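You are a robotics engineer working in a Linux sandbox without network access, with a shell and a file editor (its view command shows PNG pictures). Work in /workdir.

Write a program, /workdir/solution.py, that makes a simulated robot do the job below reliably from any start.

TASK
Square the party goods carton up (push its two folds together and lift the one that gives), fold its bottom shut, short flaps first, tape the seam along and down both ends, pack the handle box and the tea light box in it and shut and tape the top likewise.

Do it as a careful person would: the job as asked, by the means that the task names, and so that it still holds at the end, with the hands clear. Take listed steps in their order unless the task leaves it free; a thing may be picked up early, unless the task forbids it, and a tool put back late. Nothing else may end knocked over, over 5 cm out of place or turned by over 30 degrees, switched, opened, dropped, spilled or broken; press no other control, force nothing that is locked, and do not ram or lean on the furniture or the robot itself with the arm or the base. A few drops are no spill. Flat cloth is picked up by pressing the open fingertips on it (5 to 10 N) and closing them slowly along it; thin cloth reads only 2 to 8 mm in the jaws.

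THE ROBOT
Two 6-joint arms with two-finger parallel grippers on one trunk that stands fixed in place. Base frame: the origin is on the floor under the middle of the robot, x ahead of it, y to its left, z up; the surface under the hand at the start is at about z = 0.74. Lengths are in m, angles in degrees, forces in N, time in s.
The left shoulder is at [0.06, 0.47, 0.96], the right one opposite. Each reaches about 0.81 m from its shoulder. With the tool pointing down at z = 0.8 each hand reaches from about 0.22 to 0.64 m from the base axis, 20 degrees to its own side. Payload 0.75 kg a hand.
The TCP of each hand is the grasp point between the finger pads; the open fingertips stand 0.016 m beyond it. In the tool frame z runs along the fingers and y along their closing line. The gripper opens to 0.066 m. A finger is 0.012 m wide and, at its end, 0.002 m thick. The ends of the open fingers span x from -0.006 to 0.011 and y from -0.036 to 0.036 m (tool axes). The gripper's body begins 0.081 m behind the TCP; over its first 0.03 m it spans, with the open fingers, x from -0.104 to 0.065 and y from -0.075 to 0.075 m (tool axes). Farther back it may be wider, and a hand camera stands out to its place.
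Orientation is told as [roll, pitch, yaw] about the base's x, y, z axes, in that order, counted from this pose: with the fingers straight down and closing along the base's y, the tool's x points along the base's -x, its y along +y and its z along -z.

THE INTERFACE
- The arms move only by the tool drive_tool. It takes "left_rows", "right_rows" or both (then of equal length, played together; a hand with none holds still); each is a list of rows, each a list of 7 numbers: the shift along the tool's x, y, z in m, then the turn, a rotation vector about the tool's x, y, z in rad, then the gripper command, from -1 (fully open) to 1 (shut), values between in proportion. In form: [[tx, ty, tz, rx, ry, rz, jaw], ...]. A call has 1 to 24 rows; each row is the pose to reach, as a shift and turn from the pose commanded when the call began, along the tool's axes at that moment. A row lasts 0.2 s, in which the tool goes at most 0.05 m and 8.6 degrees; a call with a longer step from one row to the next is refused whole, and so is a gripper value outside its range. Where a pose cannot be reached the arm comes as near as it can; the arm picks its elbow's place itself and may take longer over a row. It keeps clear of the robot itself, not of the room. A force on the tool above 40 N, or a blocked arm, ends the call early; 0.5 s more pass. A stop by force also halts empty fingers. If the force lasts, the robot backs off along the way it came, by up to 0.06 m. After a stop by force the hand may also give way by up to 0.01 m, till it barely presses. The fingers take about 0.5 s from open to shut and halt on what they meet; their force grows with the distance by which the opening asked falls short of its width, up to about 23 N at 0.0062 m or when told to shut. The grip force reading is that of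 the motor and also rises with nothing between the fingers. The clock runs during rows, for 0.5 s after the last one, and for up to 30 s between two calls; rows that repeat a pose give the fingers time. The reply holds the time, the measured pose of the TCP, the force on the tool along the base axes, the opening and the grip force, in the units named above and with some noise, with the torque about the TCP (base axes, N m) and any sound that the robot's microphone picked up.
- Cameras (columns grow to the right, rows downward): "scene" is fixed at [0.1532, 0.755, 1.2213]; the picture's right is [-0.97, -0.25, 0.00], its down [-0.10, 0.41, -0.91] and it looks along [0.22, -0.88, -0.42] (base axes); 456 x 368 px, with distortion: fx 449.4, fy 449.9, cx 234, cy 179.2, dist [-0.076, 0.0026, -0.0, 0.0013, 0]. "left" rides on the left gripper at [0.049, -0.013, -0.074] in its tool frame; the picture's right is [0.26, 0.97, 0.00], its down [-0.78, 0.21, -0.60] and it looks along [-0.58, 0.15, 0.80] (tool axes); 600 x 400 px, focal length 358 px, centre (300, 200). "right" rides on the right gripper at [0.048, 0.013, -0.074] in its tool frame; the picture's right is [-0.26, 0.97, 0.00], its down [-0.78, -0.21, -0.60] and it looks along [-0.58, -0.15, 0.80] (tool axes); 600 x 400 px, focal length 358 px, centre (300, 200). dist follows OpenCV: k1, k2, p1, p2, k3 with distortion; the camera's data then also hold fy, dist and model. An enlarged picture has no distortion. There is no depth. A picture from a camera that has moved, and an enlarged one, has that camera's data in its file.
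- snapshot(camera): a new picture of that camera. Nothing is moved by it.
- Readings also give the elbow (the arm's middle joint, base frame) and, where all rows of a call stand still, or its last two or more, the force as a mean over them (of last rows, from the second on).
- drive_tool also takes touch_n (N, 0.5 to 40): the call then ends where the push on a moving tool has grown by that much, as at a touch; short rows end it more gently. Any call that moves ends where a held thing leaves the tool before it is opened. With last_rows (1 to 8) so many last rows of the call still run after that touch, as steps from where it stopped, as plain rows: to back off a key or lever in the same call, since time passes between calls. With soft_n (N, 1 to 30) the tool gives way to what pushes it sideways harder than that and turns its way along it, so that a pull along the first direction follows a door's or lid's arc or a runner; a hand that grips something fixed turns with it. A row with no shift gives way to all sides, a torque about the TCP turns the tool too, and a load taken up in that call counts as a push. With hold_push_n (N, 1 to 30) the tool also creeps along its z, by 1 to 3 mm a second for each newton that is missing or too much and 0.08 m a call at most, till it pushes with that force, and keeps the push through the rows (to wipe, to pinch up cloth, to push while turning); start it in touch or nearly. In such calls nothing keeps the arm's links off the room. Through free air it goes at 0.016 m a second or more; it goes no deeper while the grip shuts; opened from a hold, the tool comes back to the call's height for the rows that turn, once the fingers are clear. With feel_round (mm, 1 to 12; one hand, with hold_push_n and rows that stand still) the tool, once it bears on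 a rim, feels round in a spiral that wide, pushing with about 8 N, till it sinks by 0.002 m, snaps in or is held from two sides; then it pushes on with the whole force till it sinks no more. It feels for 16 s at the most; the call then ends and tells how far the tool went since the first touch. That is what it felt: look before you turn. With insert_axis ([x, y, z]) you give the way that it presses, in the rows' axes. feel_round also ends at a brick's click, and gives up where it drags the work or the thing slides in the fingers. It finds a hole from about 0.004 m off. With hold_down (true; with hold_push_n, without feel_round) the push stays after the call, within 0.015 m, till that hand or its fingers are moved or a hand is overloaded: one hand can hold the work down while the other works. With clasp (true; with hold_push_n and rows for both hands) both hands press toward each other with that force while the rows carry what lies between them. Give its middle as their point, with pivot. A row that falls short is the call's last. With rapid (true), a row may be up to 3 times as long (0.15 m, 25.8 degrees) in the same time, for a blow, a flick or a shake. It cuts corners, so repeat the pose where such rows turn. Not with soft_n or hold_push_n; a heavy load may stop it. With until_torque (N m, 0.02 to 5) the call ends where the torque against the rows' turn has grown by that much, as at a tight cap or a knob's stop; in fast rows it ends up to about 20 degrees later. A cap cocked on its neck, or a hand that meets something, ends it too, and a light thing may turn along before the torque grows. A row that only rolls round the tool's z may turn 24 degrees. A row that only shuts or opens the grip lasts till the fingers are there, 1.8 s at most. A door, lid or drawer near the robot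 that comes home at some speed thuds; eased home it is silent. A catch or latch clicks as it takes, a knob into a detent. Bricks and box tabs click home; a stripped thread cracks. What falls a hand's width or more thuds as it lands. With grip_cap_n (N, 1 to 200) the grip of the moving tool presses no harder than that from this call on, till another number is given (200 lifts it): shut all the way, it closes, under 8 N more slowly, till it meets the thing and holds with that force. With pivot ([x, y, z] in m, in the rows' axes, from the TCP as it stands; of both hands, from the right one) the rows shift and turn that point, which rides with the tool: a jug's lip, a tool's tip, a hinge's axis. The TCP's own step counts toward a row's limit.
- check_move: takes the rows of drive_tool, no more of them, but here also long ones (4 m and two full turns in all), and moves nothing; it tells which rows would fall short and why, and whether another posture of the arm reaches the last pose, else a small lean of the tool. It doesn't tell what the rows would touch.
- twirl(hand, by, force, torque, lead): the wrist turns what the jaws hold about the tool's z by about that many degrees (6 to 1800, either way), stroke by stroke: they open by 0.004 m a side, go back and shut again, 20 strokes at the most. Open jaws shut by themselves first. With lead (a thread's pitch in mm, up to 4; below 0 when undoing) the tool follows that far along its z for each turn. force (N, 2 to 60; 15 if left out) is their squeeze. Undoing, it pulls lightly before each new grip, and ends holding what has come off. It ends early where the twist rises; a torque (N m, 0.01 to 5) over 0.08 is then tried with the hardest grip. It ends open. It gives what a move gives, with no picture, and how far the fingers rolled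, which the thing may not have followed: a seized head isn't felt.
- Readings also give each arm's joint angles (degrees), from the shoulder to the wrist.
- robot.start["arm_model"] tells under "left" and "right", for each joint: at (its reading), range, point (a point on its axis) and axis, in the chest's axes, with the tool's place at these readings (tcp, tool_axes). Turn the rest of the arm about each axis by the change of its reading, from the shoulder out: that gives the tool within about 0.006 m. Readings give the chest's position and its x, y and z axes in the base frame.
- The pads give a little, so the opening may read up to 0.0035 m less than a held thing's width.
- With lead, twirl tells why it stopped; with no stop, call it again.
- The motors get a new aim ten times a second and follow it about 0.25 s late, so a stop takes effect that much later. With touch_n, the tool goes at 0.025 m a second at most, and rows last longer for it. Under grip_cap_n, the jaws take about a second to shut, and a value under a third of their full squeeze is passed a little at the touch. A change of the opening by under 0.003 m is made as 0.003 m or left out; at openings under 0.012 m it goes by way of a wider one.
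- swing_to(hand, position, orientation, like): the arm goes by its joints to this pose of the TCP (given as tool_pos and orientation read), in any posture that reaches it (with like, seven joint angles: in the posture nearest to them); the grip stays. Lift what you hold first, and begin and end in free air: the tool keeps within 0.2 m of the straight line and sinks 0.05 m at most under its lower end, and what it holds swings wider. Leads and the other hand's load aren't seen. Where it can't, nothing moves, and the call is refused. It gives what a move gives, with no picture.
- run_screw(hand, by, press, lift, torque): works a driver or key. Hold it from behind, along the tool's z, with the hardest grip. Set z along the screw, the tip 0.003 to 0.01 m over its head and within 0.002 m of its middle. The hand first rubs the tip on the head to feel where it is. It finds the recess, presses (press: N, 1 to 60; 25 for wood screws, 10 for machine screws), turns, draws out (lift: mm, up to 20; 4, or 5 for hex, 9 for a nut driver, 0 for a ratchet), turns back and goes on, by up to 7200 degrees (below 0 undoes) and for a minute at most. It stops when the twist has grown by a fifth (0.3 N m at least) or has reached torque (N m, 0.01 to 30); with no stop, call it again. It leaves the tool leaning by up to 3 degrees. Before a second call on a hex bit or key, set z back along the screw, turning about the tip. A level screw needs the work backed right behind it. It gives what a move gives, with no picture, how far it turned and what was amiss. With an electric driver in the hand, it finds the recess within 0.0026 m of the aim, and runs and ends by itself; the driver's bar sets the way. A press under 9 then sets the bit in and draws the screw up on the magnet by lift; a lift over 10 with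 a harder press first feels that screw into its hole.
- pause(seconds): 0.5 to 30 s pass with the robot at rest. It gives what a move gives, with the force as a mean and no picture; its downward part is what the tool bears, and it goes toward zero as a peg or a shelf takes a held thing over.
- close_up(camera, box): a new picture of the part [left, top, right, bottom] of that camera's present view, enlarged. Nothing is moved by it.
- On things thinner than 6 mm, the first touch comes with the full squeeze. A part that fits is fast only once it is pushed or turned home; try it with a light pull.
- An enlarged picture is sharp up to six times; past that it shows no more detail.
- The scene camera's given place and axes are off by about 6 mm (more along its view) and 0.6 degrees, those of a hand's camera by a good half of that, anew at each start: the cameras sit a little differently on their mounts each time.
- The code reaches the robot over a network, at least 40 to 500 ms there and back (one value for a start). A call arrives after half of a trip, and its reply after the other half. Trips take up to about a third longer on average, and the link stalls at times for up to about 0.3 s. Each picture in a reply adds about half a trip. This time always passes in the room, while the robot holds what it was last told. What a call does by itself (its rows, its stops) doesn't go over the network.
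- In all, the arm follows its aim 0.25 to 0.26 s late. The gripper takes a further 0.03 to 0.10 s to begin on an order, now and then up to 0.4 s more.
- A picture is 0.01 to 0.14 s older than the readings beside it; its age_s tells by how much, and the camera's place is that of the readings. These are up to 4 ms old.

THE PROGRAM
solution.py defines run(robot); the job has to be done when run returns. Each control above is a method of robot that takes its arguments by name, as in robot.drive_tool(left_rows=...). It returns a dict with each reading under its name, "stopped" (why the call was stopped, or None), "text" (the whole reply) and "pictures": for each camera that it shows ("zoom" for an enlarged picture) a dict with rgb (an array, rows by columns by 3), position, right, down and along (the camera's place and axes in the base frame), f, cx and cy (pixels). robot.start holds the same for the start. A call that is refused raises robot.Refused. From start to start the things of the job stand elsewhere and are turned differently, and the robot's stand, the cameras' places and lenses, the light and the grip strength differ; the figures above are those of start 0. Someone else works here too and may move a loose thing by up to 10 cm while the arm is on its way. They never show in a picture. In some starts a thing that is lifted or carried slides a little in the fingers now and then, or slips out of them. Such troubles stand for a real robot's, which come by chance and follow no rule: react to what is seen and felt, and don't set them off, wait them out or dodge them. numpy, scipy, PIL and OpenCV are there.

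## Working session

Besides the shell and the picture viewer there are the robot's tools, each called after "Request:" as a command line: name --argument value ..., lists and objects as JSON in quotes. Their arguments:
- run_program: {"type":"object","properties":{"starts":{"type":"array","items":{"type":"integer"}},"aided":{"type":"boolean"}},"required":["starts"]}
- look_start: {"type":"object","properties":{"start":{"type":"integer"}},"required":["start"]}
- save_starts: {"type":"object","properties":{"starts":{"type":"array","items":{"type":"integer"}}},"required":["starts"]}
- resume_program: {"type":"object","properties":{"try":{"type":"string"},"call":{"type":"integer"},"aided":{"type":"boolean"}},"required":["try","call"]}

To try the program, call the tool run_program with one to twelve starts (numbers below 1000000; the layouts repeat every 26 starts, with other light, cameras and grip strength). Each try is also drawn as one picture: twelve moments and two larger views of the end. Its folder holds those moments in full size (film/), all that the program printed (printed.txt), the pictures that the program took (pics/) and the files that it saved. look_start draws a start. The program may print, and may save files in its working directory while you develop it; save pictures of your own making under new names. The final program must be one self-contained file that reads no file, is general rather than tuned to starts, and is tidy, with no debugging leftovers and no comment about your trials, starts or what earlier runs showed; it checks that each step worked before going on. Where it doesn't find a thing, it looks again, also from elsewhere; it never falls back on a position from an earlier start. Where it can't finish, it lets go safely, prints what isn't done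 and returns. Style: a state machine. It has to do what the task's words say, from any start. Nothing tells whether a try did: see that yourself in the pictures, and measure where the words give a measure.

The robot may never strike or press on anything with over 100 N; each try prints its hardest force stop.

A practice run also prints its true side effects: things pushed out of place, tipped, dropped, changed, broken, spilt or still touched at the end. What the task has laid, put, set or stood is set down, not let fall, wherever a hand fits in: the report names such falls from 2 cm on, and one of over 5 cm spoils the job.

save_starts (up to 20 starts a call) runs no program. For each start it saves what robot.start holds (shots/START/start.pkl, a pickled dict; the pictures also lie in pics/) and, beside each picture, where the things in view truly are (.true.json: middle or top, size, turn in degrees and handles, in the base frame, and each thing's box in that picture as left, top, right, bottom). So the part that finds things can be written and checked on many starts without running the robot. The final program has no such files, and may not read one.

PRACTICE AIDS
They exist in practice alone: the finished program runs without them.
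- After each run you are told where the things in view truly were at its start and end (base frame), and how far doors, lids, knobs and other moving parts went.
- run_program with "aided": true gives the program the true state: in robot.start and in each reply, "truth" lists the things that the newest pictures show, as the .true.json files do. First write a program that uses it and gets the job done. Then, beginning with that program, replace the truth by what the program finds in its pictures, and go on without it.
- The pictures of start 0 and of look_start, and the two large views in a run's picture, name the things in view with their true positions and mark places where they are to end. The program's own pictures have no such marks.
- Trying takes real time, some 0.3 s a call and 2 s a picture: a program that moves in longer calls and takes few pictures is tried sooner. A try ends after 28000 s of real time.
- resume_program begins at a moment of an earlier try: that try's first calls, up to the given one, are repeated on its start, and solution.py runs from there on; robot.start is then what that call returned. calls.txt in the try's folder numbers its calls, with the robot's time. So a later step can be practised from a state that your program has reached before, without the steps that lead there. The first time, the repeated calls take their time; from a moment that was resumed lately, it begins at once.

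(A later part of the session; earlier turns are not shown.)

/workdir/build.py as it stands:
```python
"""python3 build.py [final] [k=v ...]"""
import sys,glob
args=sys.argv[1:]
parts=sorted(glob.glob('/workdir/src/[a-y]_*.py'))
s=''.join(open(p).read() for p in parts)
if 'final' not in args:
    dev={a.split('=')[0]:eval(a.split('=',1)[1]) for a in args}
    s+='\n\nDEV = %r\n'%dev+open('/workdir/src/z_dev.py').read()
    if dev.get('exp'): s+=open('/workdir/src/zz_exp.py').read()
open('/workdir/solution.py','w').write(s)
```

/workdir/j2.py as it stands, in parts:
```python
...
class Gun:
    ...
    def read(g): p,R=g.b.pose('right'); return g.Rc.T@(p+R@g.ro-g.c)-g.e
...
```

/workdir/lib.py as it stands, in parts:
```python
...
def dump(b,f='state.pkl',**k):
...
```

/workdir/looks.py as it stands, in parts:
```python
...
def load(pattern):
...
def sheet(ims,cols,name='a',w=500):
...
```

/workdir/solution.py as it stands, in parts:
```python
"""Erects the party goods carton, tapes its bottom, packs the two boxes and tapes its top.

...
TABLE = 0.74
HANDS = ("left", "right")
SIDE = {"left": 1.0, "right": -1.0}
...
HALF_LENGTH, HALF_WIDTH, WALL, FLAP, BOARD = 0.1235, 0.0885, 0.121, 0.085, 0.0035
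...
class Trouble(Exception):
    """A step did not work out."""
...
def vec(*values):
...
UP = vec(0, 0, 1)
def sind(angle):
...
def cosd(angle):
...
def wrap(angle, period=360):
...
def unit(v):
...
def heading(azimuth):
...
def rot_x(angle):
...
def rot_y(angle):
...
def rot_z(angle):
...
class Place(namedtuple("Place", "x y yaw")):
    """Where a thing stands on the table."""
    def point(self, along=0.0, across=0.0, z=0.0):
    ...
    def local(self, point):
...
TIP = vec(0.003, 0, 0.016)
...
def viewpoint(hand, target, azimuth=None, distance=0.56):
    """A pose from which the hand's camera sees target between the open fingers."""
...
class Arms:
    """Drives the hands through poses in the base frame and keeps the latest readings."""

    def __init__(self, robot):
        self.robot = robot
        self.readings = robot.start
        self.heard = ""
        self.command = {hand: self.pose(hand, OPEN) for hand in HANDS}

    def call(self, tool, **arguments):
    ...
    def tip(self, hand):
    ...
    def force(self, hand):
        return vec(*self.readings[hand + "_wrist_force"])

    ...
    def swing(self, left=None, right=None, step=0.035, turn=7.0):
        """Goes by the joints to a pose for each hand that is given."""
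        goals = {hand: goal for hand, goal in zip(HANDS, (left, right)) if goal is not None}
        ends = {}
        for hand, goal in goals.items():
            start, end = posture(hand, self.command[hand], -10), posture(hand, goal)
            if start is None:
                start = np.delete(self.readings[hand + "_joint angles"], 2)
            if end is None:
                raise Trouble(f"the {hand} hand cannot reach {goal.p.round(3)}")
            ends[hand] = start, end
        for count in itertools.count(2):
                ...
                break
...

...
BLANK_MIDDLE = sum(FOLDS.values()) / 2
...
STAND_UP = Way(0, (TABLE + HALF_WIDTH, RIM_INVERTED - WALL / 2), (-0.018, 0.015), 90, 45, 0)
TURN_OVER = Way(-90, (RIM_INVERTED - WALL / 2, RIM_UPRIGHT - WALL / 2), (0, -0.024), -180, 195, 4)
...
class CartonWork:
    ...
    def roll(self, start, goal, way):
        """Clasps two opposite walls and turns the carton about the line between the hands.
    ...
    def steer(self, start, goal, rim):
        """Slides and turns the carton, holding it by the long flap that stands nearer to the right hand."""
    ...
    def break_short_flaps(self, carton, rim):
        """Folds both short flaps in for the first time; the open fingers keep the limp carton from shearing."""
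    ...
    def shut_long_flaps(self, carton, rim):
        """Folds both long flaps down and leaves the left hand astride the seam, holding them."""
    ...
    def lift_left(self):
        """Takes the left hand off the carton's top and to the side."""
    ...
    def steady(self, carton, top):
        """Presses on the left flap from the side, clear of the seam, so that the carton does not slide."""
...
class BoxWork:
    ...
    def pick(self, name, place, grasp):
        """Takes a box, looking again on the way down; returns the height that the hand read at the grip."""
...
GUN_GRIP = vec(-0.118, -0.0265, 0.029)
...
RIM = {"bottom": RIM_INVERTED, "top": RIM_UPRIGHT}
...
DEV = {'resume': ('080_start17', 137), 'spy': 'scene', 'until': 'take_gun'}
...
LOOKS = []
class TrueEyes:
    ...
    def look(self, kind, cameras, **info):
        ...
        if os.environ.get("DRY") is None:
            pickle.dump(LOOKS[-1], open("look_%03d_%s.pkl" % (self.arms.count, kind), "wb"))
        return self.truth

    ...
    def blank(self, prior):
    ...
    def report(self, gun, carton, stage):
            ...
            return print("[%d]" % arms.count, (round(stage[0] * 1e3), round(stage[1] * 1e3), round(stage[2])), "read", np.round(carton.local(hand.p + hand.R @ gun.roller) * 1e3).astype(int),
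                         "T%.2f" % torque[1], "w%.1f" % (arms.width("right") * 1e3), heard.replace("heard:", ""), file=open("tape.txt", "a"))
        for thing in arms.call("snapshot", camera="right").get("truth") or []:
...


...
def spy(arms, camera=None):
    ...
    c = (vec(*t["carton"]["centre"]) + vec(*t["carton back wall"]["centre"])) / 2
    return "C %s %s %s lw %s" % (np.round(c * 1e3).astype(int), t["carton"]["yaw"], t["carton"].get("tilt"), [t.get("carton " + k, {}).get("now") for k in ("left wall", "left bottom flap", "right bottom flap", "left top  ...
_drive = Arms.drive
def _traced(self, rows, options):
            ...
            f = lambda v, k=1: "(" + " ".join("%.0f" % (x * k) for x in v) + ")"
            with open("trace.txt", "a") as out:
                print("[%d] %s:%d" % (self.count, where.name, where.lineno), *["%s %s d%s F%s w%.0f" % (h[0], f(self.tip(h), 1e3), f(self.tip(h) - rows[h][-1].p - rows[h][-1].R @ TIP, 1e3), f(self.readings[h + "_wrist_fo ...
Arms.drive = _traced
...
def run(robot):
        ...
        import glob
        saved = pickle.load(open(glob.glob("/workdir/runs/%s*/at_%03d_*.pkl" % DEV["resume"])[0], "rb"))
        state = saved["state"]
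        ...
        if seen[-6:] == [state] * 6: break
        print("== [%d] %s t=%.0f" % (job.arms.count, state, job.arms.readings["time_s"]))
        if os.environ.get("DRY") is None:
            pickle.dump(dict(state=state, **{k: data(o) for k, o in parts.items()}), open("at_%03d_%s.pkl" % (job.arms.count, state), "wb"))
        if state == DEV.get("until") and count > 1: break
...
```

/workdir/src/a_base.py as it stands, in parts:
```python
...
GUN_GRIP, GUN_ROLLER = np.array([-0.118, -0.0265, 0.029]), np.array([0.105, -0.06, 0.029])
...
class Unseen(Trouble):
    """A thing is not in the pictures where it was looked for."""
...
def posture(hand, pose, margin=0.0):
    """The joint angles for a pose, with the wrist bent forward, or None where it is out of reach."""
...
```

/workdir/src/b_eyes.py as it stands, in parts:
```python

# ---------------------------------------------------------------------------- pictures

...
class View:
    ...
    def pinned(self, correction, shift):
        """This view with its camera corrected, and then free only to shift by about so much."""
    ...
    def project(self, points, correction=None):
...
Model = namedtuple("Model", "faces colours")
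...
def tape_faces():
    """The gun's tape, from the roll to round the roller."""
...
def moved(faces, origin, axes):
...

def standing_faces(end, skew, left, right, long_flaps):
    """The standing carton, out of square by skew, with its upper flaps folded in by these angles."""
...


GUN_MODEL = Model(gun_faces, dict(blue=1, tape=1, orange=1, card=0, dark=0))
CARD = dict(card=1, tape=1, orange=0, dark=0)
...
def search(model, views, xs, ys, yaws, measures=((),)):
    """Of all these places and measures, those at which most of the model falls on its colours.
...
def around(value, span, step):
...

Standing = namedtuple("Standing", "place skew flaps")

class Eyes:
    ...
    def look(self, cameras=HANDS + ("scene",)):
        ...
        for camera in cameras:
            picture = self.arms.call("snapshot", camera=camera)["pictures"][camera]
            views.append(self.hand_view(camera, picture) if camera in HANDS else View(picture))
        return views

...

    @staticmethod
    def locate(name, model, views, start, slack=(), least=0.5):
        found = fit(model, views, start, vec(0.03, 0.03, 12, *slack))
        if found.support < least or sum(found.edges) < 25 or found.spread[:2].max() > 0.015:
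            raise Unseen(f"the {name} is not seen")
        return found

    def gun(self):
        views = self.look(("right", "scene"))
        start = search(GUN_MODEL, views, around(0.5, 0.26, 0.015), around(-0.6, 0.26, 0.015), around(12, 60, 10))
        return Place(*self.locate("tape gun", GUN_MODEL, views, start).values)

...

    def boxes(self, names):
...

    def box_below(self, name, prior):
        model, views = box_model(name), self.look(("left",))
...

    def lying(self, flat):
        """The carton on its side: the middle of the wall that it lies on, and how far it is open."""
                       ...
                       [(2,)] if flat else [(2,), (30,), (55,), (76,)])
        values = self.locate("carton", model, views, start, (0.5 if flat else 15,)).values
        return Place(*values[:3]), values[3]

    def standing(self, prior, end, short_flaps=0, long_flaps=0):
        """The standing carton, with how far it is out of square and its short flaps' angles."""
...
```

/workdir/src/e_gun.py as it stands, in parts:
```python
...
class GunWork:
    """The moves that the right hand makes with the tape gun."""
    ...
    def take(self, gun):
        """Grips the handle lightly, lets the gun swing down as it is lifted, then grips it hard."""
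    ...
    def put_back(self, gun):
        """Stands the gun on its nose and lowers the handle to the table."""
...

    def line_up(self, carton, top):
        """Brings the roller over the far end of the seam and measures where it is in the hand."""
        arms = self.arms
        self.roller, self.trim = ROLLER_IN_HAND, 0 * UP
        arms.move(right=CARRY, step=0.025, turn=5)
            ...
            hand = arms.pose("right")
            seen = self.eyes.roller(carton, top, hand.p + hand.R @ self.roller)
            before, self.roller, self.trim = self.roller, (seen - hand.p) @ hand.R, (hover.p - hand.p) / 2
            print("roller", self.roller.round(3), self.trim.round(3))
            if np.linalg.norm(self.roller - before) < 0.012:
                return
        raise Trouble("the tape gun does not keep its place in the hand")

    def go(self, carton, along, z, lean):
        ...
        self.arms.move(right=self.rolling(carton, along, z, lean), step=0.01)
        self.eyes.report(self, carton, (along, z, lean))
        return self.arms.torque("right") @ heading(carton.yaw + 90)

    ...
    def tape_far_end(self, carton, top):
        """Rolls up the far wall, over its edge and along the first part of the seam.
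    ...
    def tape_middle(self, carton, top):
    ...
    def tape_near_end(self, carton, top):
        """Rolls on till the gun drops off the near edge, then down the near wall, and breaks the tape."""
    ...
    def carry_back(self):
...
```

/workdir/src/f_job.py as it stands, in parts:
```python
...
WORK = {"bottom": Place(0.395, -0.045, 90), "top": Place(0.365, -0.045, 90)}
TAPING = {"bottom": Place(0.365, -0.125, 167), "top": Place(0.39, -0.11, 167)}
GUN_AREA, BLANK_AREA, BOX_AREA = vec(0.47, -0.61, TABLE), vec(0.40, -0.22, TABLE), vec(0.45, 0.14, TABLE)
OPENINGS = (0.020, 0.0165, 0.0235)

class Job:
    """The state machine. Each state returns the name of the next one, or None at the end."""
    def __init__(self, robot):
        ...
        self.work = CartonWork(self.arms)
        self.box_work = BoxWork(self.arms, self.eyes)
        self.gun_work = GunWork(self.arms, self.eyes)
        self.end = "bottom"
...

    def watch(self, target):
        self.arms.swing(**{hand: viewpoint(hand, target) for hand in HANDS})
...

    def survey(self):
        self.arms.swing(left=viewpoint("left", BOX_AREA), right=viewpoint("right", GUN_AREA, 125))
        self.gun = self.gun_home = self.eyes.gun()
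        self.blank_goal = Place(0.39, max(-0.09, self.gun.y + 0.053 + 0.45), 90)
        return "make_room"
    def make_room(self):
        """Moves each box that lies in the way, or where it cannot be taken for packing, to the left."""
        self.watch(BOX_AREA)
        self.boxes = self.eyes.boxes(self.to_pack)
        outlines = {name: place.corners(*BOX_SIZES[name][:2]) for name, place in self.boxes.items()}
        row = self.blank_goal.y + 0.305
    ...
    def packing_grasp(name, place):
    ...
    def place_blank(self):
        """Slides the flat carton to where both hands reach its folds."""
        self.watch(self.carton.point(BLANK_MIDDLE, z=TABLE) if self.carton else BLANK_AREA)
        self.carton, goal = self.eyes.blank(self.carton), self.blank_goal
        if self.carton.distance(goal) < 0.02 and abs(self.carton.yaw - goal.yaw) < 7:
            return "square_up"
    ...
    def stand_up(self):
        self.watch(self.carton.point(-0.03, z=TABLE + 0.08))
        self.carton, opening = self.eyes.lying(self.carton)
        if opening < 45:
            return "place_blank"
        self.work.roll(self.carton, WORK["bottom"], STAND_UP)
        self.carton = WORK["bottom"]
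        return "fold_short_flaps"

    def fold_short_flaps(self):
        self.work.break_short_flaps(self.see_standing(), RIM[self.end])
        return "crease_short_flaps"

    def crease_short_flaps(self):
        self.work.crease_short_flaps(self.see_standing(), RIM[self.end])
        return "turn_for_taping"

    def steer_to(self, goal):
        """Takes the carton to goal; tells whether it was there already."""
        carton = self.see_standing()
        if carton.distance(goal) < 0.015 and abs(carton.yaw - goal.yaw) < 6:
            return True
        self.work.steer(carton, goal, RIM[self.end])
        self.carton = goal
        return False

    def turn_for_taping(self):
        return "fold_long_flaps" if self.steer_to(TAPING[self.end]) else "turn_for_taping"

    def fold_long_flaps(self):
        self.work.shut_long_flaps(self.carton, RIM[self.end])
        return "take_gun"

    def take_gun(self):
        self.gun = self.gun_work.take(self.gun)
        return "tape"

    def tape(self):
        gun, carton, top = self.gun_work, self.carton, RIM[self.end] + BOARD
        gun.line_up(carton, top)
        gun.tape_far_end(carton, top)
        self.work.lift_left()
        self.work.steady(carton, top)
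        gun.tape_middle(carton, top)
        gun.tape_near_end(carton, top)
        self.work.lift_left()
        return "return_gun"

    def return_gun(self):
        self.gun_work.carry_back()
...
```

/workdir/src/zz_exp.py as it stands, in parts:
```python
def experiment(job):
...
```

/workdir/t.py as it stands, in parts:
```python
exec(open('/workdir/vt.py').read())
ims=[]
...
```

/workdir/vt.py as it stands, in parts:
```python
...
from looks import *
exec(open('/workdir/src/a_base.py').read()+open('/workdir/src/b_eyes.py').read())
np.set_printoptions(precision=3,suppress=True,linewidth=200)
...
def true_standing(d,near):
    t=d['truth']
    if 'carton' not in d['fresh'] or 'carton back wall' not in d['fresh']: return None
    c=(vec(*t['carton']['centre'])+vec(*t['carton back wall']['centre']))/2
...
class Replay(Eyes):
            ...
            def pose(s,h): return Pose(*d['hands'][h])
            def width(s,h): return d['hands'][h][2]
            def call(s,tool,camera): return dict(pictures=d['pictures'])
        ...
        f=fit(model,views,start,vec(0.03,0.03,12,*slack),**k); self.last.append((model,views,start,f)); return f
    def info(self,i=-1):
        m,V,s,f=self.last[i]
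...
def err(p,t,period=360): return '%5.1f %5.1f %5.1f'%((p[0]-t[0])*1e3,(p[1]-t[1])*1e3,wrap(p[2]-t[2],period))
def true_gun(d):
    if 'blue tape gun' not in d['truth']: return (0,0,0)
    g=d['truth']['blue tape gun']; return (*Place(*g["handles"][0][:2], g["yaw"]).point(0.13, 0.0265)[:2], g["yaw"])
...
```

View /workdir/view/a.png

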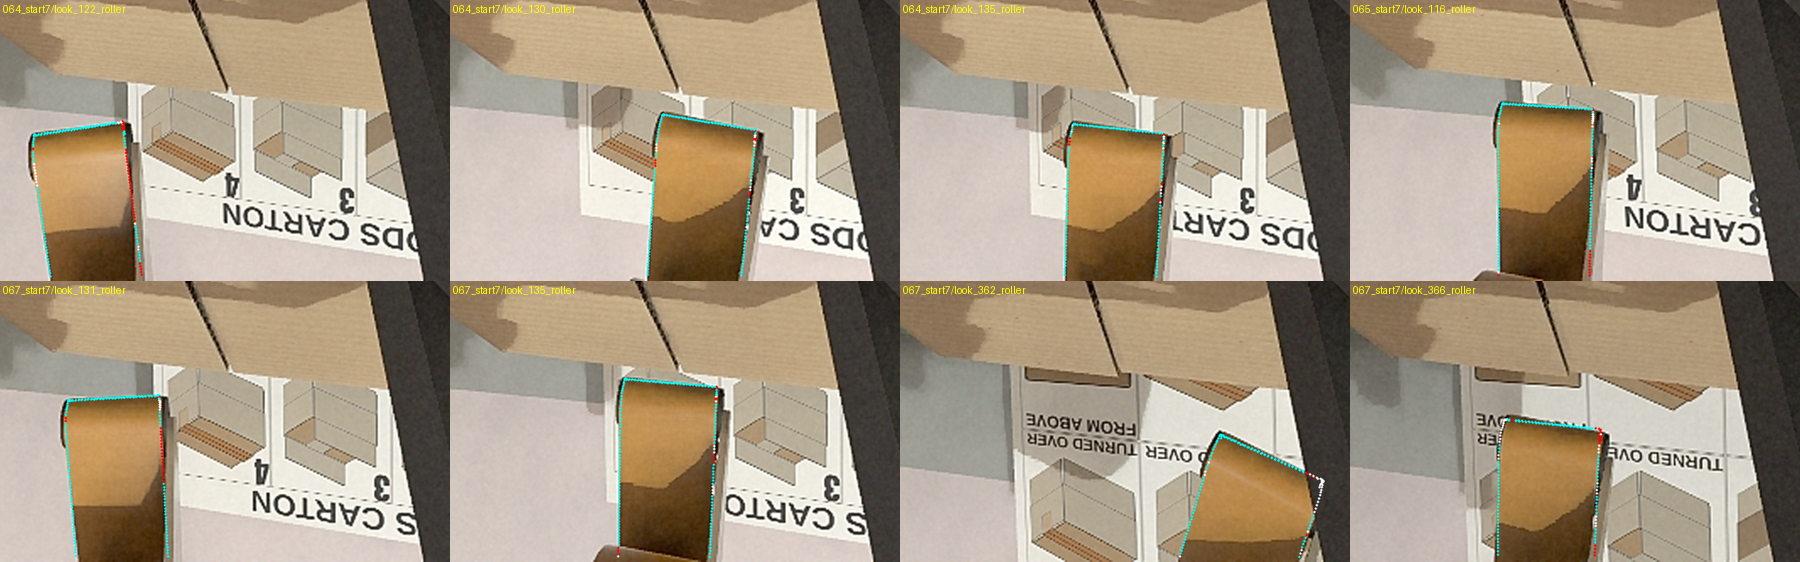

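```bash
cd /workdir && python3 - <<'E'
p='src/b_eyes.py'; s=open(p).read()
i=s.index('def standing_faces'); j=s.index('GUN_MODEL =')
s=s[:i]+'''def standing_faces(end, skew, left, right, near, far):
    """The standing carton, out of square by skew, with its upper flaps folded in by these angles."""
    along, across = vec(HALF_LENGTH - 0.001, 0, 0), (HALF_WIDTH - 0.001) * heading(90 + skew)
    corners = [a * along + b * across for a, b in ((1, -1), (1, 1), (-1, 1), (-1, -1), (1, -1))]
    faces = [(corners[0] + TABLE * UP, -2 * along, 2 * across)] if end == "top" else []
    for a, b, angle, lift in zip(corners, corners[1:], (left, near, right, far), (0, BOARD) * 2):
        hinge, inward = a + (RIM[end] + lift) * UP, np.cross(UP, unit(b - a))
        faces += [(hinge, b - a, (TABLE - hinge[2]) * UP),
                  (hinge, b - a, FLAP * (cosd(angle) * UP + sind(angle) * inward))]
    return faces


'''+s[j:]
s=s.replace('Standing = namedtuple("Standing", "place skew flaps")','''Standing = namedtuple("Standing", "place skew short_flaps long_flaps")

# How far the short and the long flaps are folded in at the stages of shutting one end.
UPRIGHT, BROKEN, CREASED, SPRUNG, CLOSED = (0, 0), (40, 0), (95, 0), (90, 50), (90, 90)''')
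i=s.index('    @staticmethod\n    def locate'); j=s.index('    def gun(self)')
s=s[:i]+'''    @staticmethod
    def locate(name, model, views, starts, slack=(0.03, 0.03, 12), **options):
        """The best fit from these starts, if it is a good one."""
        found = max((fit(model, views, start, vec(*slack), **options) for start in starts), key=lambda one: one.support)
        if found.support < 0.5 or sum(found.edges) < 25 or found.spread[:2].max() > 0.015:
            raise Unseen(f"the {name} is not seen")
        return found

'''+s[j:]
s=s.replace("views, start).values","views, [start]).values").replace("views, start, (0.5 if flat else 15,))","views, [start], (0.03, 0.03, 12, 0.5 if flat else 15))")
i=s.index('    def standing(self')
s=s[:i]+'''    def standing(self, prior, end, stages, cameras=HANDS + ("scene",)):
        """The standing carton, which is at one of the stages, with how far it is out of square and its flaps' angles."""
        model, views = Model(lambda *own: standing_faces(end, *own), CARD), self.look(cameras)
        starts = [search(model, views, around(prior.x, 0.14, 0.014), around(prior.y, 0.14, 0.014),
                         around(prior.yaw, 40, 8), [(0, short, short, long, long)]) for short, long in stages]
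        values = self.locate("carton", model, views, starts, (0.03, 0.03, 12, 6, 25, 25, 10, 10)).values
        return Standing(Place(*values[:3]), values[3], values[4:6], values[6:])

    def roller(self, prior, end, guess):
        """The shut carton and the held gun's roller, as the left hand sees them from astride the seam."""
        shut, views = Model(lambda: standing_faces(end, 0, 90, 90, 90, 90), CARD), self.look(("left", "scene"))
        carton = self.locate("carton", shut, views, [vec(*prior)], (0.012, 0.012, 2))
        hand, views = self.arms.pose("right"), [views[0].pinned(carton.corrections[0], 1e-4)]

        def held(swing, slide, nod):
            axes = hand.R @ rot_y(swing - 90) @ rot_z(nod) @ rot_x(180)
            return hand.p[2] * UP - axes @ (GUN_GRIP - vec(slide, 0, 0)), axes

        model = Model(lambda *own: moved(tape_faces(), *held(*own)), dict(tape=1, orange=1, card=-0.5, dark=0))
        swing = math.degrees(math.atan2(guess[0], guess[2]))
        start = search(model, views, around(hand.p[0], 0.004, 0.004), around(hand.p[1], 0.004, 0.004), [0],
                       itertools.product(around(swing, 30, 2), around(0.005, 0.036, 0.009), [0]))
        values = self.locate("roller", model, views, [vec(*hand.p[:2], *start[2:])], (0.004, 0.004, 1e-4, 10, 0.015, 3),
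                             reaches=(16, 12, 12, 8, 8, 6, 6)).values
        origin, axes = held(*values[3:])
        return Place(*carton.values[:3]), vec(*values[:2], 0) + origin + axes @ GUN_ROLLER
'''
open(p,'w').write(s)

p='src/e_gun.py'; s=open(p).read()
s=s.replace('''    def line_up(self, carton, top):
        """Brings the roller over the far end of the seam and measures where it is in the hand."""
        arms = self.arms
''','''    def line_up(self, carton, end):
        """Brings the roller over the far end of the seam and measures where it is in the hand; returns the carton."""
        arms, top = self.arms, RIM[end] + BOARD
''')
s=s.replace('''            seen = self.eyes.roller(carton, top, hand.p + hand.R @ self.roller)
''','''            carton, seen = self.eyes.roller(carton, end, self.roller)
''').replace('''            print("roller", self.roller.round(3), self.trim.round(3))
''','').replace('''< 0.012:
                return
''','''< 0.012:
                return carton
''').replace('''        self.eyes.report(self, carton, (along, z, lean))
''','')
open(p,'w').write(s)

p='src/f_job.py'; s=open(p).read()
i=s.index('    def watch(self'); j=s.index('    def survey')
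s=s[:i]+'''    def see(self, target, find, hands=HANDS, azimuth=100):
        """Turns the hands' cameras on target and calls find; where that fails, looks from elsewhere."""
        for turn, distance, shift in LOOKS:
            self.arms.swing(**{hand: viewpoint(hand, target + shift, (azimuth + turn) * SIDE[hand], distance)
                               for hand in hands})
            try:
                return find()
            except Unseen as unseen:
                last = unseen
        raise last

    def see_gun(self):
        return self.see(self.gun.point(-0.03, z=TABLE) if self.gun else GUN_AREA, self.eyes.gun, ("right",), 125)

    def see_lying(self):
        target = self.carton.point(-0.05, z=TABLE + 0.04) if self.carton else BLANK_AREA
        self.carton, opening = self.see(target, lambda: self.eyes.lying(flat=not self.lifts))
        return opening

    def see_standing(self, *stages, hands=HANDS):
        seen = self.see(self.carton.point(z=RIM[self.end] - 0.06),
                        lambda: self.eyes.standing(self.carton, self.end, stages, hands + ("scene",)), hands)
        self.carton = seen.place
        return seen

'''+s[j:]
s=s.replace('''OPENINGS = (''','''LOOKS = ((0, 0.56, vec(0, 0, 0)), (25, 0.6, vec(-0.04, 0.05, 0)), (-25, 0.52, vec(0.04, -0.05, 0)))
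OPENINGS = (''')
s=s.replace('''        self.arms.swing(left=viewpoint("left", BOX_AREA), right=viewpoint("right", GUN_AREA, 125))
        self.gun = self.gun_home = self.eyes.gun()
''','''        self.gun = self.gun_home = self.see_gun()
''')
s=s.replace('''        self.watch(BOX_AREA)
        self.boxes = self.eyes.boxes(self.to_pack)
''','''        self.boxes = self.see(BOX_AREA, lambda: self.eyes.boxes(self.to_pack))
''')
s=s.replace('''        self.watch(self.carton.point(BLANK_MIDDLE, z=TABLE) if self.carton else BLANK_AREA)
        self.carton, goal = self.eyes.blank(self.carton), self.blank_goal
''','''        goal = self.blank_goal
        if self.see_lying() > 45:
            return "stand_up"
''')
s=s.replace('''        self.watch(self.carton.point(-0.03, z=TABLE + 0.08))
        self.carton, opening = self.eyes.lying(self.carton)
        if opening < 45:
            return "place_blank"
        self.work.roll(self.carton, WORK["bottom"], STAND_UP)
''','''        opening = self.see_lying()
        if opening < 45:
            return "place_blank"
        middle = Place(*self.carton.point(-HALF_WIDTH * cosd(opening))[:2], self.carton.yaw)
        self.work.roll(middle, WORK["bottom"], STAND_UP)
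''')
i=s.index('    def fold_short_flaps')
s=s[:i]+'''    def fold_short_flaps(self):
        """Folds the short flaps in till they stay below the rim by themselves."""
        folded = min(self.see_standing(UPRIGHT, BROKEN, CREASED).short_flaps)
        if folded > 75:
            return "turn_for_taping"
        if folded < 12:
            self.work.break_short_flaps(self.carton, RIM[self.end])
        else:
            self.work.crease_short_flaps(self.carton, RIM[self.end])
        return "fold_short_flaps"

    def steer_to(self, goal, stage):
        """Takes the carton to goal; tells whether it was there already."""
        carton = self.see_standing(stage).place
        if carton.distance(goal) < 0.015 and abs(carton.yaw - goal.yaw) < 6:
            return True
        self.work.steer(carton, goal, RIM[self.end])
        self.carton = goal
        return False

    def turn_for_taping(self):
        return "fold_long_flaps" if self.steer_to(TAPING[self.end], CREASED) else "turn_for_taping"

    def fold_long_flaps(self):
        self.work.shut_long_flaps(self.carton, RIM[self.end])
        if min(self.see_standing(CLOSED, SPRUNG, hands=("right",)).long_flaps) < 70:
            raise Trouble("a long flap has escaped the hand")
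        return "take_gun"

    def take_gun(self):
        self.gun = self.gun_home = self.gun_work.take(self.see_gun())
        return "tape"

    def tape(self):
        gun, top = self.gun_work, RIM[self.end] + BOARD
        self.carton = carton = gun.line_up(self.carton, self.end)
        gun.tape_far_end(carton, top)
        self.work.lift_left()
        self.work.steady(carton, top)
        gun.tape_middle(carton, top)
        gun.tape_near_end(carton, top)
        self.work.lift_left()
        return "return_gun"

    def return_gun(self):
        self.gun_work.carry_back()
        self.gun_work.put_back(self.gun_home)
        self.gun = self.see_gun()
        return "turn_over" if self.end == "bottom" else "finish"

    def turn_over(self):
        self.work.roll(self.see_standing(CLOSED, SPRUNG).place, TAPING["bottom"], TURN_OVER)
        self.carton, self.end = TAPING["bottom"], "top"
        return "turn_back"

    def turn_back(self):
        return "pack" if self.steer_to(WORK["top"], UPRIGHT) else "turn_back"

    def pack(self):
        name = self.to_pack[0]
        carton = self.see_standing(UPRIGHT).place
        place = self.see(self.boxes[name].point(z=TABLE), lambda: self.eyes.boxes([name]), ("left",))[name]
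        height = self.box_work.pick(name, place, self.packing_grasp(name, place))
        self.box_work.pack(name, carton, 20 if len(self.to_pack) == 2 else -15, height)
        self.to_pack.remove(name)
        return "pack" if self.to_pack else "fold_short_flaps"

    def finish(self):
        self.see_standing(CLOSED, SPRUNG)
        return None
'''
open(p,'w').write(s)
E
cat > src/z_dev.py <<'E'


# ---------------------------------------------------------------------------- DEV ONLY
import pickle, os, traceback
np.set_printoptions(precision=4, suppress=True, linewidth=170)
SEEN = dict(truth={}, fresh=[], pictures={}, fits=[])
mm = lambda v: "(" + " ".join("%.0f" % (x * 1e3) for x in v) + ")"
show = lambda p: "(%.0f %.0f %.1f)" % (p[0] * 1e3, p[1] * 1e3, p[2])


def off(p, t, period=360):
    return "" if t is None else "err(%.0f %.0f %.1f)" % ((p[0] - t[0]) * 1e3, (p[1] - t[1]) * 1e3, wrap(p[2] - t[2], period))


def true_middle():
    t = SEEN["truth"]
    if "carton" not in SEEN["fresh"] or "carton back wall" not in SEEN["fresh"]: return None
    c = (vec(*t["carton"]["centre"]) + vec(*t["carton back wall"]["centre"])) / 2
    return Place(c[0], c[1], t["carton"]["yaw"])


def true_roller(hand):
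    g = SEEN["truth"]["blue tape gun"]
    h = vec(*g["handles"][0]); d = unit(vec(*g["centre"]) - h)
    y = -unit(hand.R[:, 1] - d * (hand.R[:, 1] @ d)); a = math.degrees(math.atan2(0.017, 0.0935))
    return h + 0.235 * (d * cosd(a) - y * sind(a)) - 0.0335 * (y * cosd(a) + d * sind(a))


def describe(kind, result, args, arms):
    t = {k: v for k, v in SEEN["truth"].items() if k in SEEN["fresh"]}
    flaps = " ".join("".join(w[0] for w in k.split()[1:]) + "=%.0f" % v["now"] for k, v in sorted(t.items()) if "now" in v and "carton" in k and abs(v["now"]) > 1.5 and ("wall" not in k or "left" in k))
    thing = lambda n, add=0: (*t[n]["centre"][:2], t[n]["yaw"] + add) if n in t else None
    if kind.startswith("gun"):
        g = t.get("blue tape gun")
        return show(result) + off(result, g and (*Place(*g["handles"][0][:2], g["yaw"]).point(0.13, 0.0265)[:2], g["yaw"]))
    if kind == "boxes": return " ".join(n[0] + show(p) + off(p, thing(n), 180) for n, p in result.items())
    if kind == "box_below": return args[0][0] + show(result) + off(result, thing(args[0]), 180)
    if kind == "lying": return show(result[0]) + off(result[0], thing("carton", 180)) + " open %.0f " % result[1] + flaps
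    if kind == "standing": return show(result.place) + off(result.place, true_middle(), 180) + " skew %.0f short %s long %s | " % (result.skew, result.short_flaps.round(), result.long_flaps.round()) + flaps
    if kind == "roller":
        c, r = result; tc = true_middle(); hand = arms.pose("right")
        text = show(c) + off(c, tc, 180) + " at " + mm(c.local(r)) + " hand " + mm((r - hand.p) @ hand.R)
        if tc and "blue tape gun" in t: text += " err " + mm(c.local(r) - tc._replace(yaw=c.yaw + wrap(tc.yaw - c.yaw, 180)).local(true_roller(hand)))
        return text
    return str(result)


def logged(kind):
    plain_method = getattr(Eyes, kind)
    def method(self, *args, **options):
        SEEN.update(fresh=[], pictures={}, fits=[]); mounts = copy.deepcopy(self.mounts); text = "UNSEEN"
        try:
            result = plain_method(self, *args, **options)
            try: text = describe(kind, result, args, self.arms)
            except Exception as e: text = repr(e)
            return result
        finally:
            print("   [%d] %s %s sup %s" % (self.arms.count, kind, text, " ".join(SEEN["fits"])))
            pickle.dump(dict(kind=kind, call=self.arms.count, pictures=SEEN["pictures"], truth=SEEN["truth"], fresh=SEEN["fresh"], mounts=mounts,
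                             hands={h: tuple(self.arms.pose(h, self.arms.width(h))) for h in HANDS}, args=[plain(a) for a in args], options=options),
                        open("look_%03d_%s.pkl" % (self.arms.count, kind), "wb"))
    setattr(Eyes, kind, method)
for kind in [k for k in vars(Eyes) if not k.startswith("_") and k not in ("look", "hand_view", "locate")]: logged(kind)
_fit = fit
def fit(model, views, start, slack, **options):
    found = _fit(model, views, start, slack, **options)
    if slack[0] > 1e-5: SEEN["fits"].append("%.2f" % found.support)
    return found


_call = Arms.call
Arms.count = 0
def _counted(self, tool, **arguments):
    self.count += 1
    reply = _call(self, tool, **arguments)
    if tool == "snapshot":
        SEEN["pictures"][arguments["camera"]] = reply["pictures"][arguments["camera"]]
        for thing in reply.get("truth") or []:
            name = thing["name"].replace("party goods ", "")
            SEEN["truth"][name] = thing; SEEN["fresh"].append(name)
    return reply
Arms.call = _counted
def spy(arms, camera=None):
    if not (camera or DEV.get("spy")): return ""
    t = {x["name"].replace("party goods ", ""): x for x in arms.call("snapshot", camera=camera or DEV["spy"]).get("truth") or []}
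    if "carton" not in t or "carton back wall" not in t: return str([(k, v["now"]) for k, v in t.items() if "wall" in k])
    c = (vec(*t["carton"]["centre"]) + vec(*t["carton back wall"]["centre"])) / 2
    return "C %s %s %s lw %s" % (np.round(c * 1e3).astype(int), t["carton"]["yaw"], t["carton"].get("tilt"), [t.get("carton " + k, {}).get("now") for k in ("left wall", "left bottom flap", "right bottom flap", "left top flap")])
_drive = Arms.drive
def _traced(self, rows, options):
    try:
        _drive(self, rows, options)
    finally:
        where = [f for f in traceback.extract_stack() if f.filename.endswith("solution.py") and f.name not in ("run", "drive", "move", "_traced", "both", "swing", "settle", "grip", "go", "_go")][-1]
        f = lambda v, k=1: "(" + " ".join("%.0f" % (x * k) for x in v) + ")"
        heard = " ".join(line[6:] for line in self.readings["text"].splitlines() if line.startswith("heard"))
        with open("trace.txt", "a") as out:
            print("[%d] %s:%d" % (self.count, where.name, where.lineno), *["%s %s d%s F%s w%.0f" % (h[0], f(self.tip(h), 1e3), f(self.tip(h) - rows[h][-1].p - rows[h][-1].R @ TIP, 1e3), f(self.readings[h + "_wrist_force"]), self.width(h) * 1e3) for h in rows], self.readings["stopped"] or "", heard, spy(self), file=out)
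Arms.drive = _traced
_plain_go = GunWork.go
def _go(self, carton, along, z, lean):
    torque = _plain_go(self, carton, along, z, lean); arms = self.arms; hand = arms.pose("right")
    heard = " ".join(line[6:] for line in arms.readings["text"].splitlines() if line.startswith("heard")); true = ""
    if DEV.get("roller"):
        SEEN["fresh"] = []; arms.call("snapshot", camera="right")
        true = "true " + mm(carton.local(true_roller(hand))) + (" C " + mm(carton.local(true_middle().point())[:2]) if true_middle() else "")
    print("[%d]" % arms.count, mm((along, z, lean / 1e3)), "read", mm(carton.local(hand.p + hand.R @ self.roller)), true, "T%.2f" % torque, "w%.1f" % (arms.width("right") * 1e3), heard, file=open("tape.txt", "a"))
    return torque
GunWork.go = _go


def plain(v):
    if isinstance(v, (Place, Pose, Grasp)): return ("@", type(v).__name__, tuple(v))
    if isinstance(v, dict): return {k: plain(x) for k, x in v.items()}
    return v


def unplain(v):
    if isinstance(v, tuple) and v and isinstance(v[0], str) and v[0] == "@": return globals()[v[1]](*v[2])
    if isinstance(v, dict): return {k: unplain(x) for k, x in v.items()}
    return v


def data(o):
    return {k: plain(v) for k, v in vars(o).items() if k not in ("robot", "readings", "arms", "eyes", "work", "box_work", "gun_work")}


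def run(robot):
    job = Job(robot)
    parts = dict(job=job, arms=job.arms, eyes=job.eyes, gun=job.gun_work)
    state = "survey"
    if DEV.get("resume"):
        import glob
        saved = pickle.load(open(glob.glob("/workdir/runs/%s*/at_%03d_*.pkl" % DEV["resume"])[0], "rb"))
        state = DEV.get("state", saved["state"])
        for k, o in parts.items(): vars(o).update(unplain(saved[k]))
        job.arms.call("pause", seconds=0.5)
    if DEV.get("exp"):
        return experiment(job)
    count, seen = 0, []
    while state and count < DEV.get("states", 70):
        count += 1
        seen.append(state)
        if seen[-6:] == [state] * 6: break
        print("== [%d] %s t=%.0f" % (job.arms.count, state, job.arms.readings["time_s"]))
        pickle.dump(dict(state=state, **{k: data(o) for k, o in parts.items()}), open("at_%03d_%s.pkl" % (job.arms.count, state), "wb"))
        if state == DEV.get("until") and count > 1: break
        try:
            state = getattr(job, state)()
        except Trouble as trouble:
            print("TROUBLE", trouble, [(f.name, f.lineno) for f in traceback.extract_tb(trouble.__traceback__) if not f.name.startswith("_")][1:-1])
            for h in HANDS: print(h, job.arms.pose(h).p, job.arms.readings[h + "_joint angles"], job.arms.readings[h + "_wrist_force"])
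            break
E
python3 - <<'E'
p='/workdir/vt.py'; s=open(p).read()
i=s.index("    def locate("); j=s.index("    def info(")
s=s[:i]+'''    def locate(self,name,model,views,starts,slack=(0.03,0.03,12),**k):
        F=[fit(model,views,s,vec(*slack),**k) for s in starts]; i=int(np.argmax([f.support for f in F])); self.all=F
        self.last.append((model,views,starts[i],F[i])); return F[i]
    def again(self):
        d=self.d; return getattr(self,d['kind'])(*[Place(*a[2]) if isinstance(a,tuple) and len(a)==3 and isinstance(a[0],str) and a[0]=='@' else a for a in d['args']],**d['options'])
'''+s[j:]
open(p,'w').write(s)
E
python3 build.py && python3 -c "import solution"
```

```text
(no output)
```

Request:
run_program --starts '[13,14]' --aided true

```text
start 13: the program ran to its end; ended at 5 s after 1 calls; force stops 1, the hardest at 40 N; side effects: none; picture: runs/088_start13/film.png
truly, at the start (base frame, m): party goods carton middle [0.43, -0.03, 0.742], turned -90.0 degrees; handle box middle [0.366, 0.178, 0.759], turned 103.0 degrees; party goods carton inside top [0.375, -0.03, 0.828], turned -90.0 degrees; tea light box middle [0.586, 0.275, 0.758], turned 90.0 degrees; party goods carton back bottom flap middle [0.326, -0.2, 0.752], turned to 0.0 degrees (shut 90.0, open 0.0); party goods carton front bottom flap middle [0.326, -0.03, 0.742], turned to 0.0 degrees (shut 90.0, open 0.0); party goods carton left bottom flap middle [0.33, 0.005, 0.749], turned to 0.0 degrees (shut 90.0, open 0.0); party goods carton left wall middle [0.43, 0.005, 0.749], turned to 2.0 degrees (shut 90.0, open 0.0); party goods carton back wall middle [0.43, -0.2, 0.752], turned to 178.0 degrees (shut 90.0, open 0.0); party goods carton left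 top flap middle [0.53, 0.005, 0.749], turned to 0.0 degrees (shut 90.0, open 0.0); party goods carton back top flap middle [0.534, -0.2, 0.752], turned to 0.0 degrees (shut 90.0, open 0.0); party goods carton front top flap middle [0.534, -0.03, 0.742], turned to 0.0 degrees (shut 90.0, open 0.0)
truly, at the end (base frame, m): party goods carton middle [0.43, -0.03, 0.742], turned -90.0 degrees; handle box middle [0.366, 0.178, 0.759], turned 103.0 degrees; party goods carton inside top [0.375, -0.03, 0.828], turned -90.0 degrees; tea light box middle [0.586, 0.275, 0.758], turned 90.0 degrees; party goods carton left bottom flap middle [0.33, 0.005, 0.749], turned to 0.0 degrees (shut 90.0, open 0.0); party goods carton left wall middle [0.43, 0.005, 0.749], turned to 2.0 degrees (shut 90.0, open 0.0); party goods carton front bottom flap middle [0.326, -0.03, 0.742], turned to 0.0 degrees (shut 90.0, open 0.0); party goods carton left top flap middle [0.53, 0.005, 0.749], turned to 0.0 degrees (shut 90.0, open 0.0); blue tape gun middle [0.454, -0.501, 0.769], turned 10.0 degrees; party goods carton front top flap middle [0.534, -0.03, 0.742], turned to 0.0 degrees (shut 90.0, open 0.0)
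truly, parts that move: party goods carton back bottom flap turns from 90 (shut) to 0 (open) degrees: 0 at the start, 0 to 0 on the way, 0 at the end; party goods carton front bottom flap turns from 90 (shut) to 0 (open) degrees: 0 at the start, 0 to 0 on the way, 0 at the end; party goods carton left bottom flap turns from 90 (shut) to 0 (open) degrees: 0 at the start, 0 to 0 on the way, 0 at the end; party goods carton left wall turns from 90 (shut) to 0 (open) degrees: 2 at the start, 2 to 2 on the way, 2 at the end; party goods carton back wall turns from 90 (shut) to 0 (open) degrees: 178 at the start, 178 to 178 on the way, 178 at the end; party goods carton left top flap turns from 90 (shut) to 0 (open) degrees: 0 at the start, 0 to 0 on the way, 0 at the end; party goods carton back top flap turns from 90 (shut) to 0 (open) degrees: 0 at the start, 0 to 0 on the way, 0 at the end; party goods carton front top flap turns from 90 (shut) to 0 (open) degrees: 0 at the start, 0 to 0 on the way, 0 at the end
== [0] survey t=0
TROUBLE stopped in row 23 (right hand): the force on the tool passed its limit at 40 N (the readings are from after the stop) [('survey', 1339), ('see_gun', 1325), ('see', 1316), ('swing', 321), ('move', 286)]
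left [0.3654 0.2017 0.9736] [41.3, 11.3, 0.0, 92.0, -0.1, 77.5, 41.1] [-1.4, 0.9, -0.5]
right [ 0.4245 -0.6682  1.0557] [-34.4, 18.4, 0.0, 67.5, 12.7, 104.9, -86.3] [2.2, -2.3, 3.8]

start 14: the program ran to its end; ended at 5 s after 1 calls; force stops 1, the hardest at 46 N; side effects: none; picture: runs/088_start14/film.png
truly, at the start (base frame, m): party goods carton middle [0.442, -0.072, 0.742], turned -72.0 degrees; handle box middle [0.407, 0.299, 0.759], turned 96.0 degrees; party goods carton inside top [0.39, -0.089, 0.828], turned -72.0 degrees; tea light box middle [0.561, 0.269, 0.758], turned 33.0 degrees; party goods carton left bottom flap middle [0.336, -0.07, 0.749], turned to 0.0 degrees (shut 90.0, open 0.0); party goods carton front bottom flap middle [0.343, -0.104, 0.742], turned to 0.0 degrees (shut 90.0, open 0.0); party goods carton left wall middle [0.431, -0.039, 0.749], turned to 2.0 degrees (shut 90.0, open 0.0); party goods carton back bottom flap middle [0.396, -0.266, 0.752], turned to 0.0 degrees (shut 90.0, open 0.0); party goods carton back wall middle [0.495, -0.234, 0.752], turned to 178.0 degrees (shut 90.0, open 0.0); party goods carton left top flap middle [0.526, -0.008, 0.749], turned to 0.0 degrees (shut 90.0, open 0.0); party goods carton front top flap middle [0.541, -0.04, 0.742], turned to 0.0 degrees (shut 90.0, open 0.0); party goods carton back top flap middle [0.594, -0.201, 0.752], turned to -0.0 degrees (shut 90.0, open 0.0)
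truly, at the end (base frame, m): party goods carton middle [0.442, -0.072, 0.742], turned -72.0 degrees; handle box middle [0.407, 0.299, 0.759], turned 96.0 degrees; party goods carton inside top [0.39, -0.089, 0.828], turned -72.0 degrees; tea light box middle [0.561, 0.269, 0.758], turned 33.0 degrees; blue tape gun middle [0.585, -0.532, 0.769], turned 23.0 degrees; party goods carton left wall middle [0.431, -0.039, 0.749], turned to 2.0 degrees (shut 90.0, open 0.0); party goods carton left bottom flap middle [0.336, -0.07, 0.749], turned to 0.0 degrees (shut 90.0, open 0.0); party goods carton left top flap middle [0.526, -0.008, 0.749], turned to 0.0 degrees (shut 90.0, open 0.0); party goods carton front bottom flap middle [0.343, -0.104, 0.742], turned to 0.0 degrees (shut 90.0, open 0.0)
truly, parts that move: party goods carton left bottom flap turns from 90 (shut) to 0 (open) degrees: 0 at the start, 0 to 0 on the way, 0 at the end; party goods carton front bottom flap turns from 90 (shut) to 0 (open) degrees: 0 at the start, 0 to 0 on the way, 0 at the end; party goods carton left wall turns from 90 (shut) to 0 (open) degrees: 2 at the start, 2 to 2 on the way, 2 at the end; party goods carton back bottom flap turns from 90 (shut) to 0 (open) degrees: 0 at the start, 0 to 0 on the way, 0 at the end; party goods carton back wall turns from 90 (shut) to 0 (open) degrees: 178 at the start, 178 to 178 on the way, 178 at the end; party goods carton left top flap turns from 90 (shut) to 0 (open) degrees: 0 at the start, 0 to 0 on the way, 0 at the end; party goods carton front top flap turns from 90 (shut) to 0 (open) degrees: 0 at the start, 0 to 0 on the way, 0 at the end; party goods carton back top flap turns from 90 (shut) to 0 (open) degrees: -0 at the start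, -0 to -0 on the way, -0 at the end
== [0] survey t=0
TROUBLE stopped in row 21 (right hand): the force on the tool passed its limit at 46 N (the readings are from after the stop) [('survey', 1339), ('see_gun', 1325), ('see', 1316), ('swing', 321), ('move', 286)]
left [0.3145 0.1618 1.0755] [50.5, 8.7, 0.0, 75.9, 0.0, 96.2, 50.3] [0.0, -0.3, 0.6]
right [ 0.4083 -0.6743  1.0663] [-36.5, 15.9, 0.0, 69.2, 12.8, 105.5, -89.9] [-2.8, 9.4, 0.4]
```

```bash
cd /workdir && ls runs/088_start13 runs/088_start13/film; cat runs/088_start13/trace.txt; grep -h "^\[[0-3]\]" runs/069_start13/trace.txt runs/069_start14/trace.txt; cat > t.py <<'E'
exec(open('/workdir/vt.py').read())
for g in (vec(0.47,-0.61,TABLE),):
    p=viewpoint('right',g,125); print(p.p,posture('right',p))
    p=viewpoint('right',g,-125); print(p.p,posture('right',p))
E
python3 t.py
```

```text
runs/088_start13:
at_000_survey.pkl
calls.txt
film
film.png
pics
printed.txt
solution.py
trace.txt

runs/088_start13/film:
00_0s.png
01_0s.png
02_0s.png
03_5s.png
04_5s.png
05_5s.png
06_5s.png
07_5s.png
08_5s.png
09_5s.png
10_5s.png
11_5s.png
[1] see:1316 r (422 -666 1040) d(96 122 -23) F(2 -2 4) w66 stopped in row 23 (right hand): the force on the tool passed its limit at 40 N (the readings are from after the stop); the commanded pose is now the measured one  
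[1] survey:850 l (345 439 1069) d(2 1 -2) F(6 0 2) w66 r (336 -320 1070) d(1 3 -1) F(6 5 3) w66  
[1] survey:850 l (344 440 1070) d(2 2 -1) F(6 -1 4) w66 r (337 -322 1069) d(2 1 -2) F(6 5 1) w66  
[ 0.334 -0.322  1.087] [ 37.83   -9.41   96.687 -15.008  93.362  92.029]
[ 0.246 -0.836  1.087] [ -69.032   16.157   64.527   12.991  107.416 -121.01 ]
```

View /workdir/runs/088_start13/film.png

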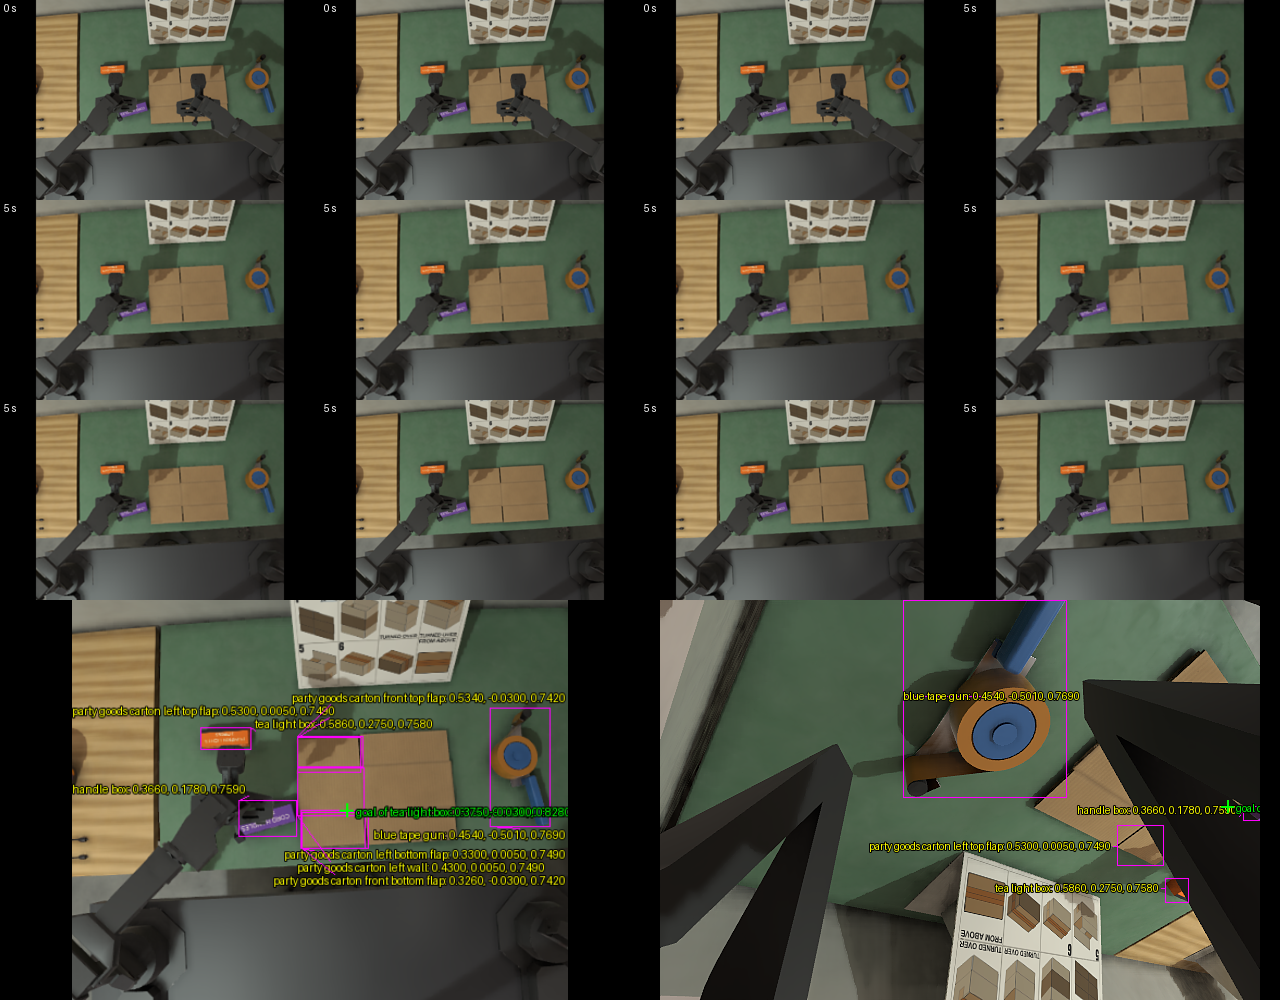

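```bash
cd /workdir && cat > t.py <<'E'
exec(open('/workdir/vt.py').read())
import pickle,json
ims=[]
D=[d for d in load('*/look_*_gun.pkl')]
seen=set()
for d in D:
    s=d['file'].split('/')[0].split('_')[1]
    if s in seen: continue
    seen.add(s); e=Replay(d); g=e.gun(); m,V,st,f=e.last[0]
    xs,ys=np.meshgrid(np.arange(0.9,0.1,-0.002),np.arange(-0.3,-1.1,-0.002),indexing='ij')
    px=V[0].project(np.stack([xs,ys,xs*0+TABLE],-1),f.corrections[0]).astype(np.float32)
    im=cv2.remap(((V[0].rgb/255)**0.7*255).astype(np.uint8),px[...,0],px[...,1],cv2.INTER_LINEAR)
    im[:,::50]=255
    ims.append((im,s+' gun y %.2f'%g.y))
sheet(ims,4,w=400)
E
python3 t.py
```

```text
(no output)
```

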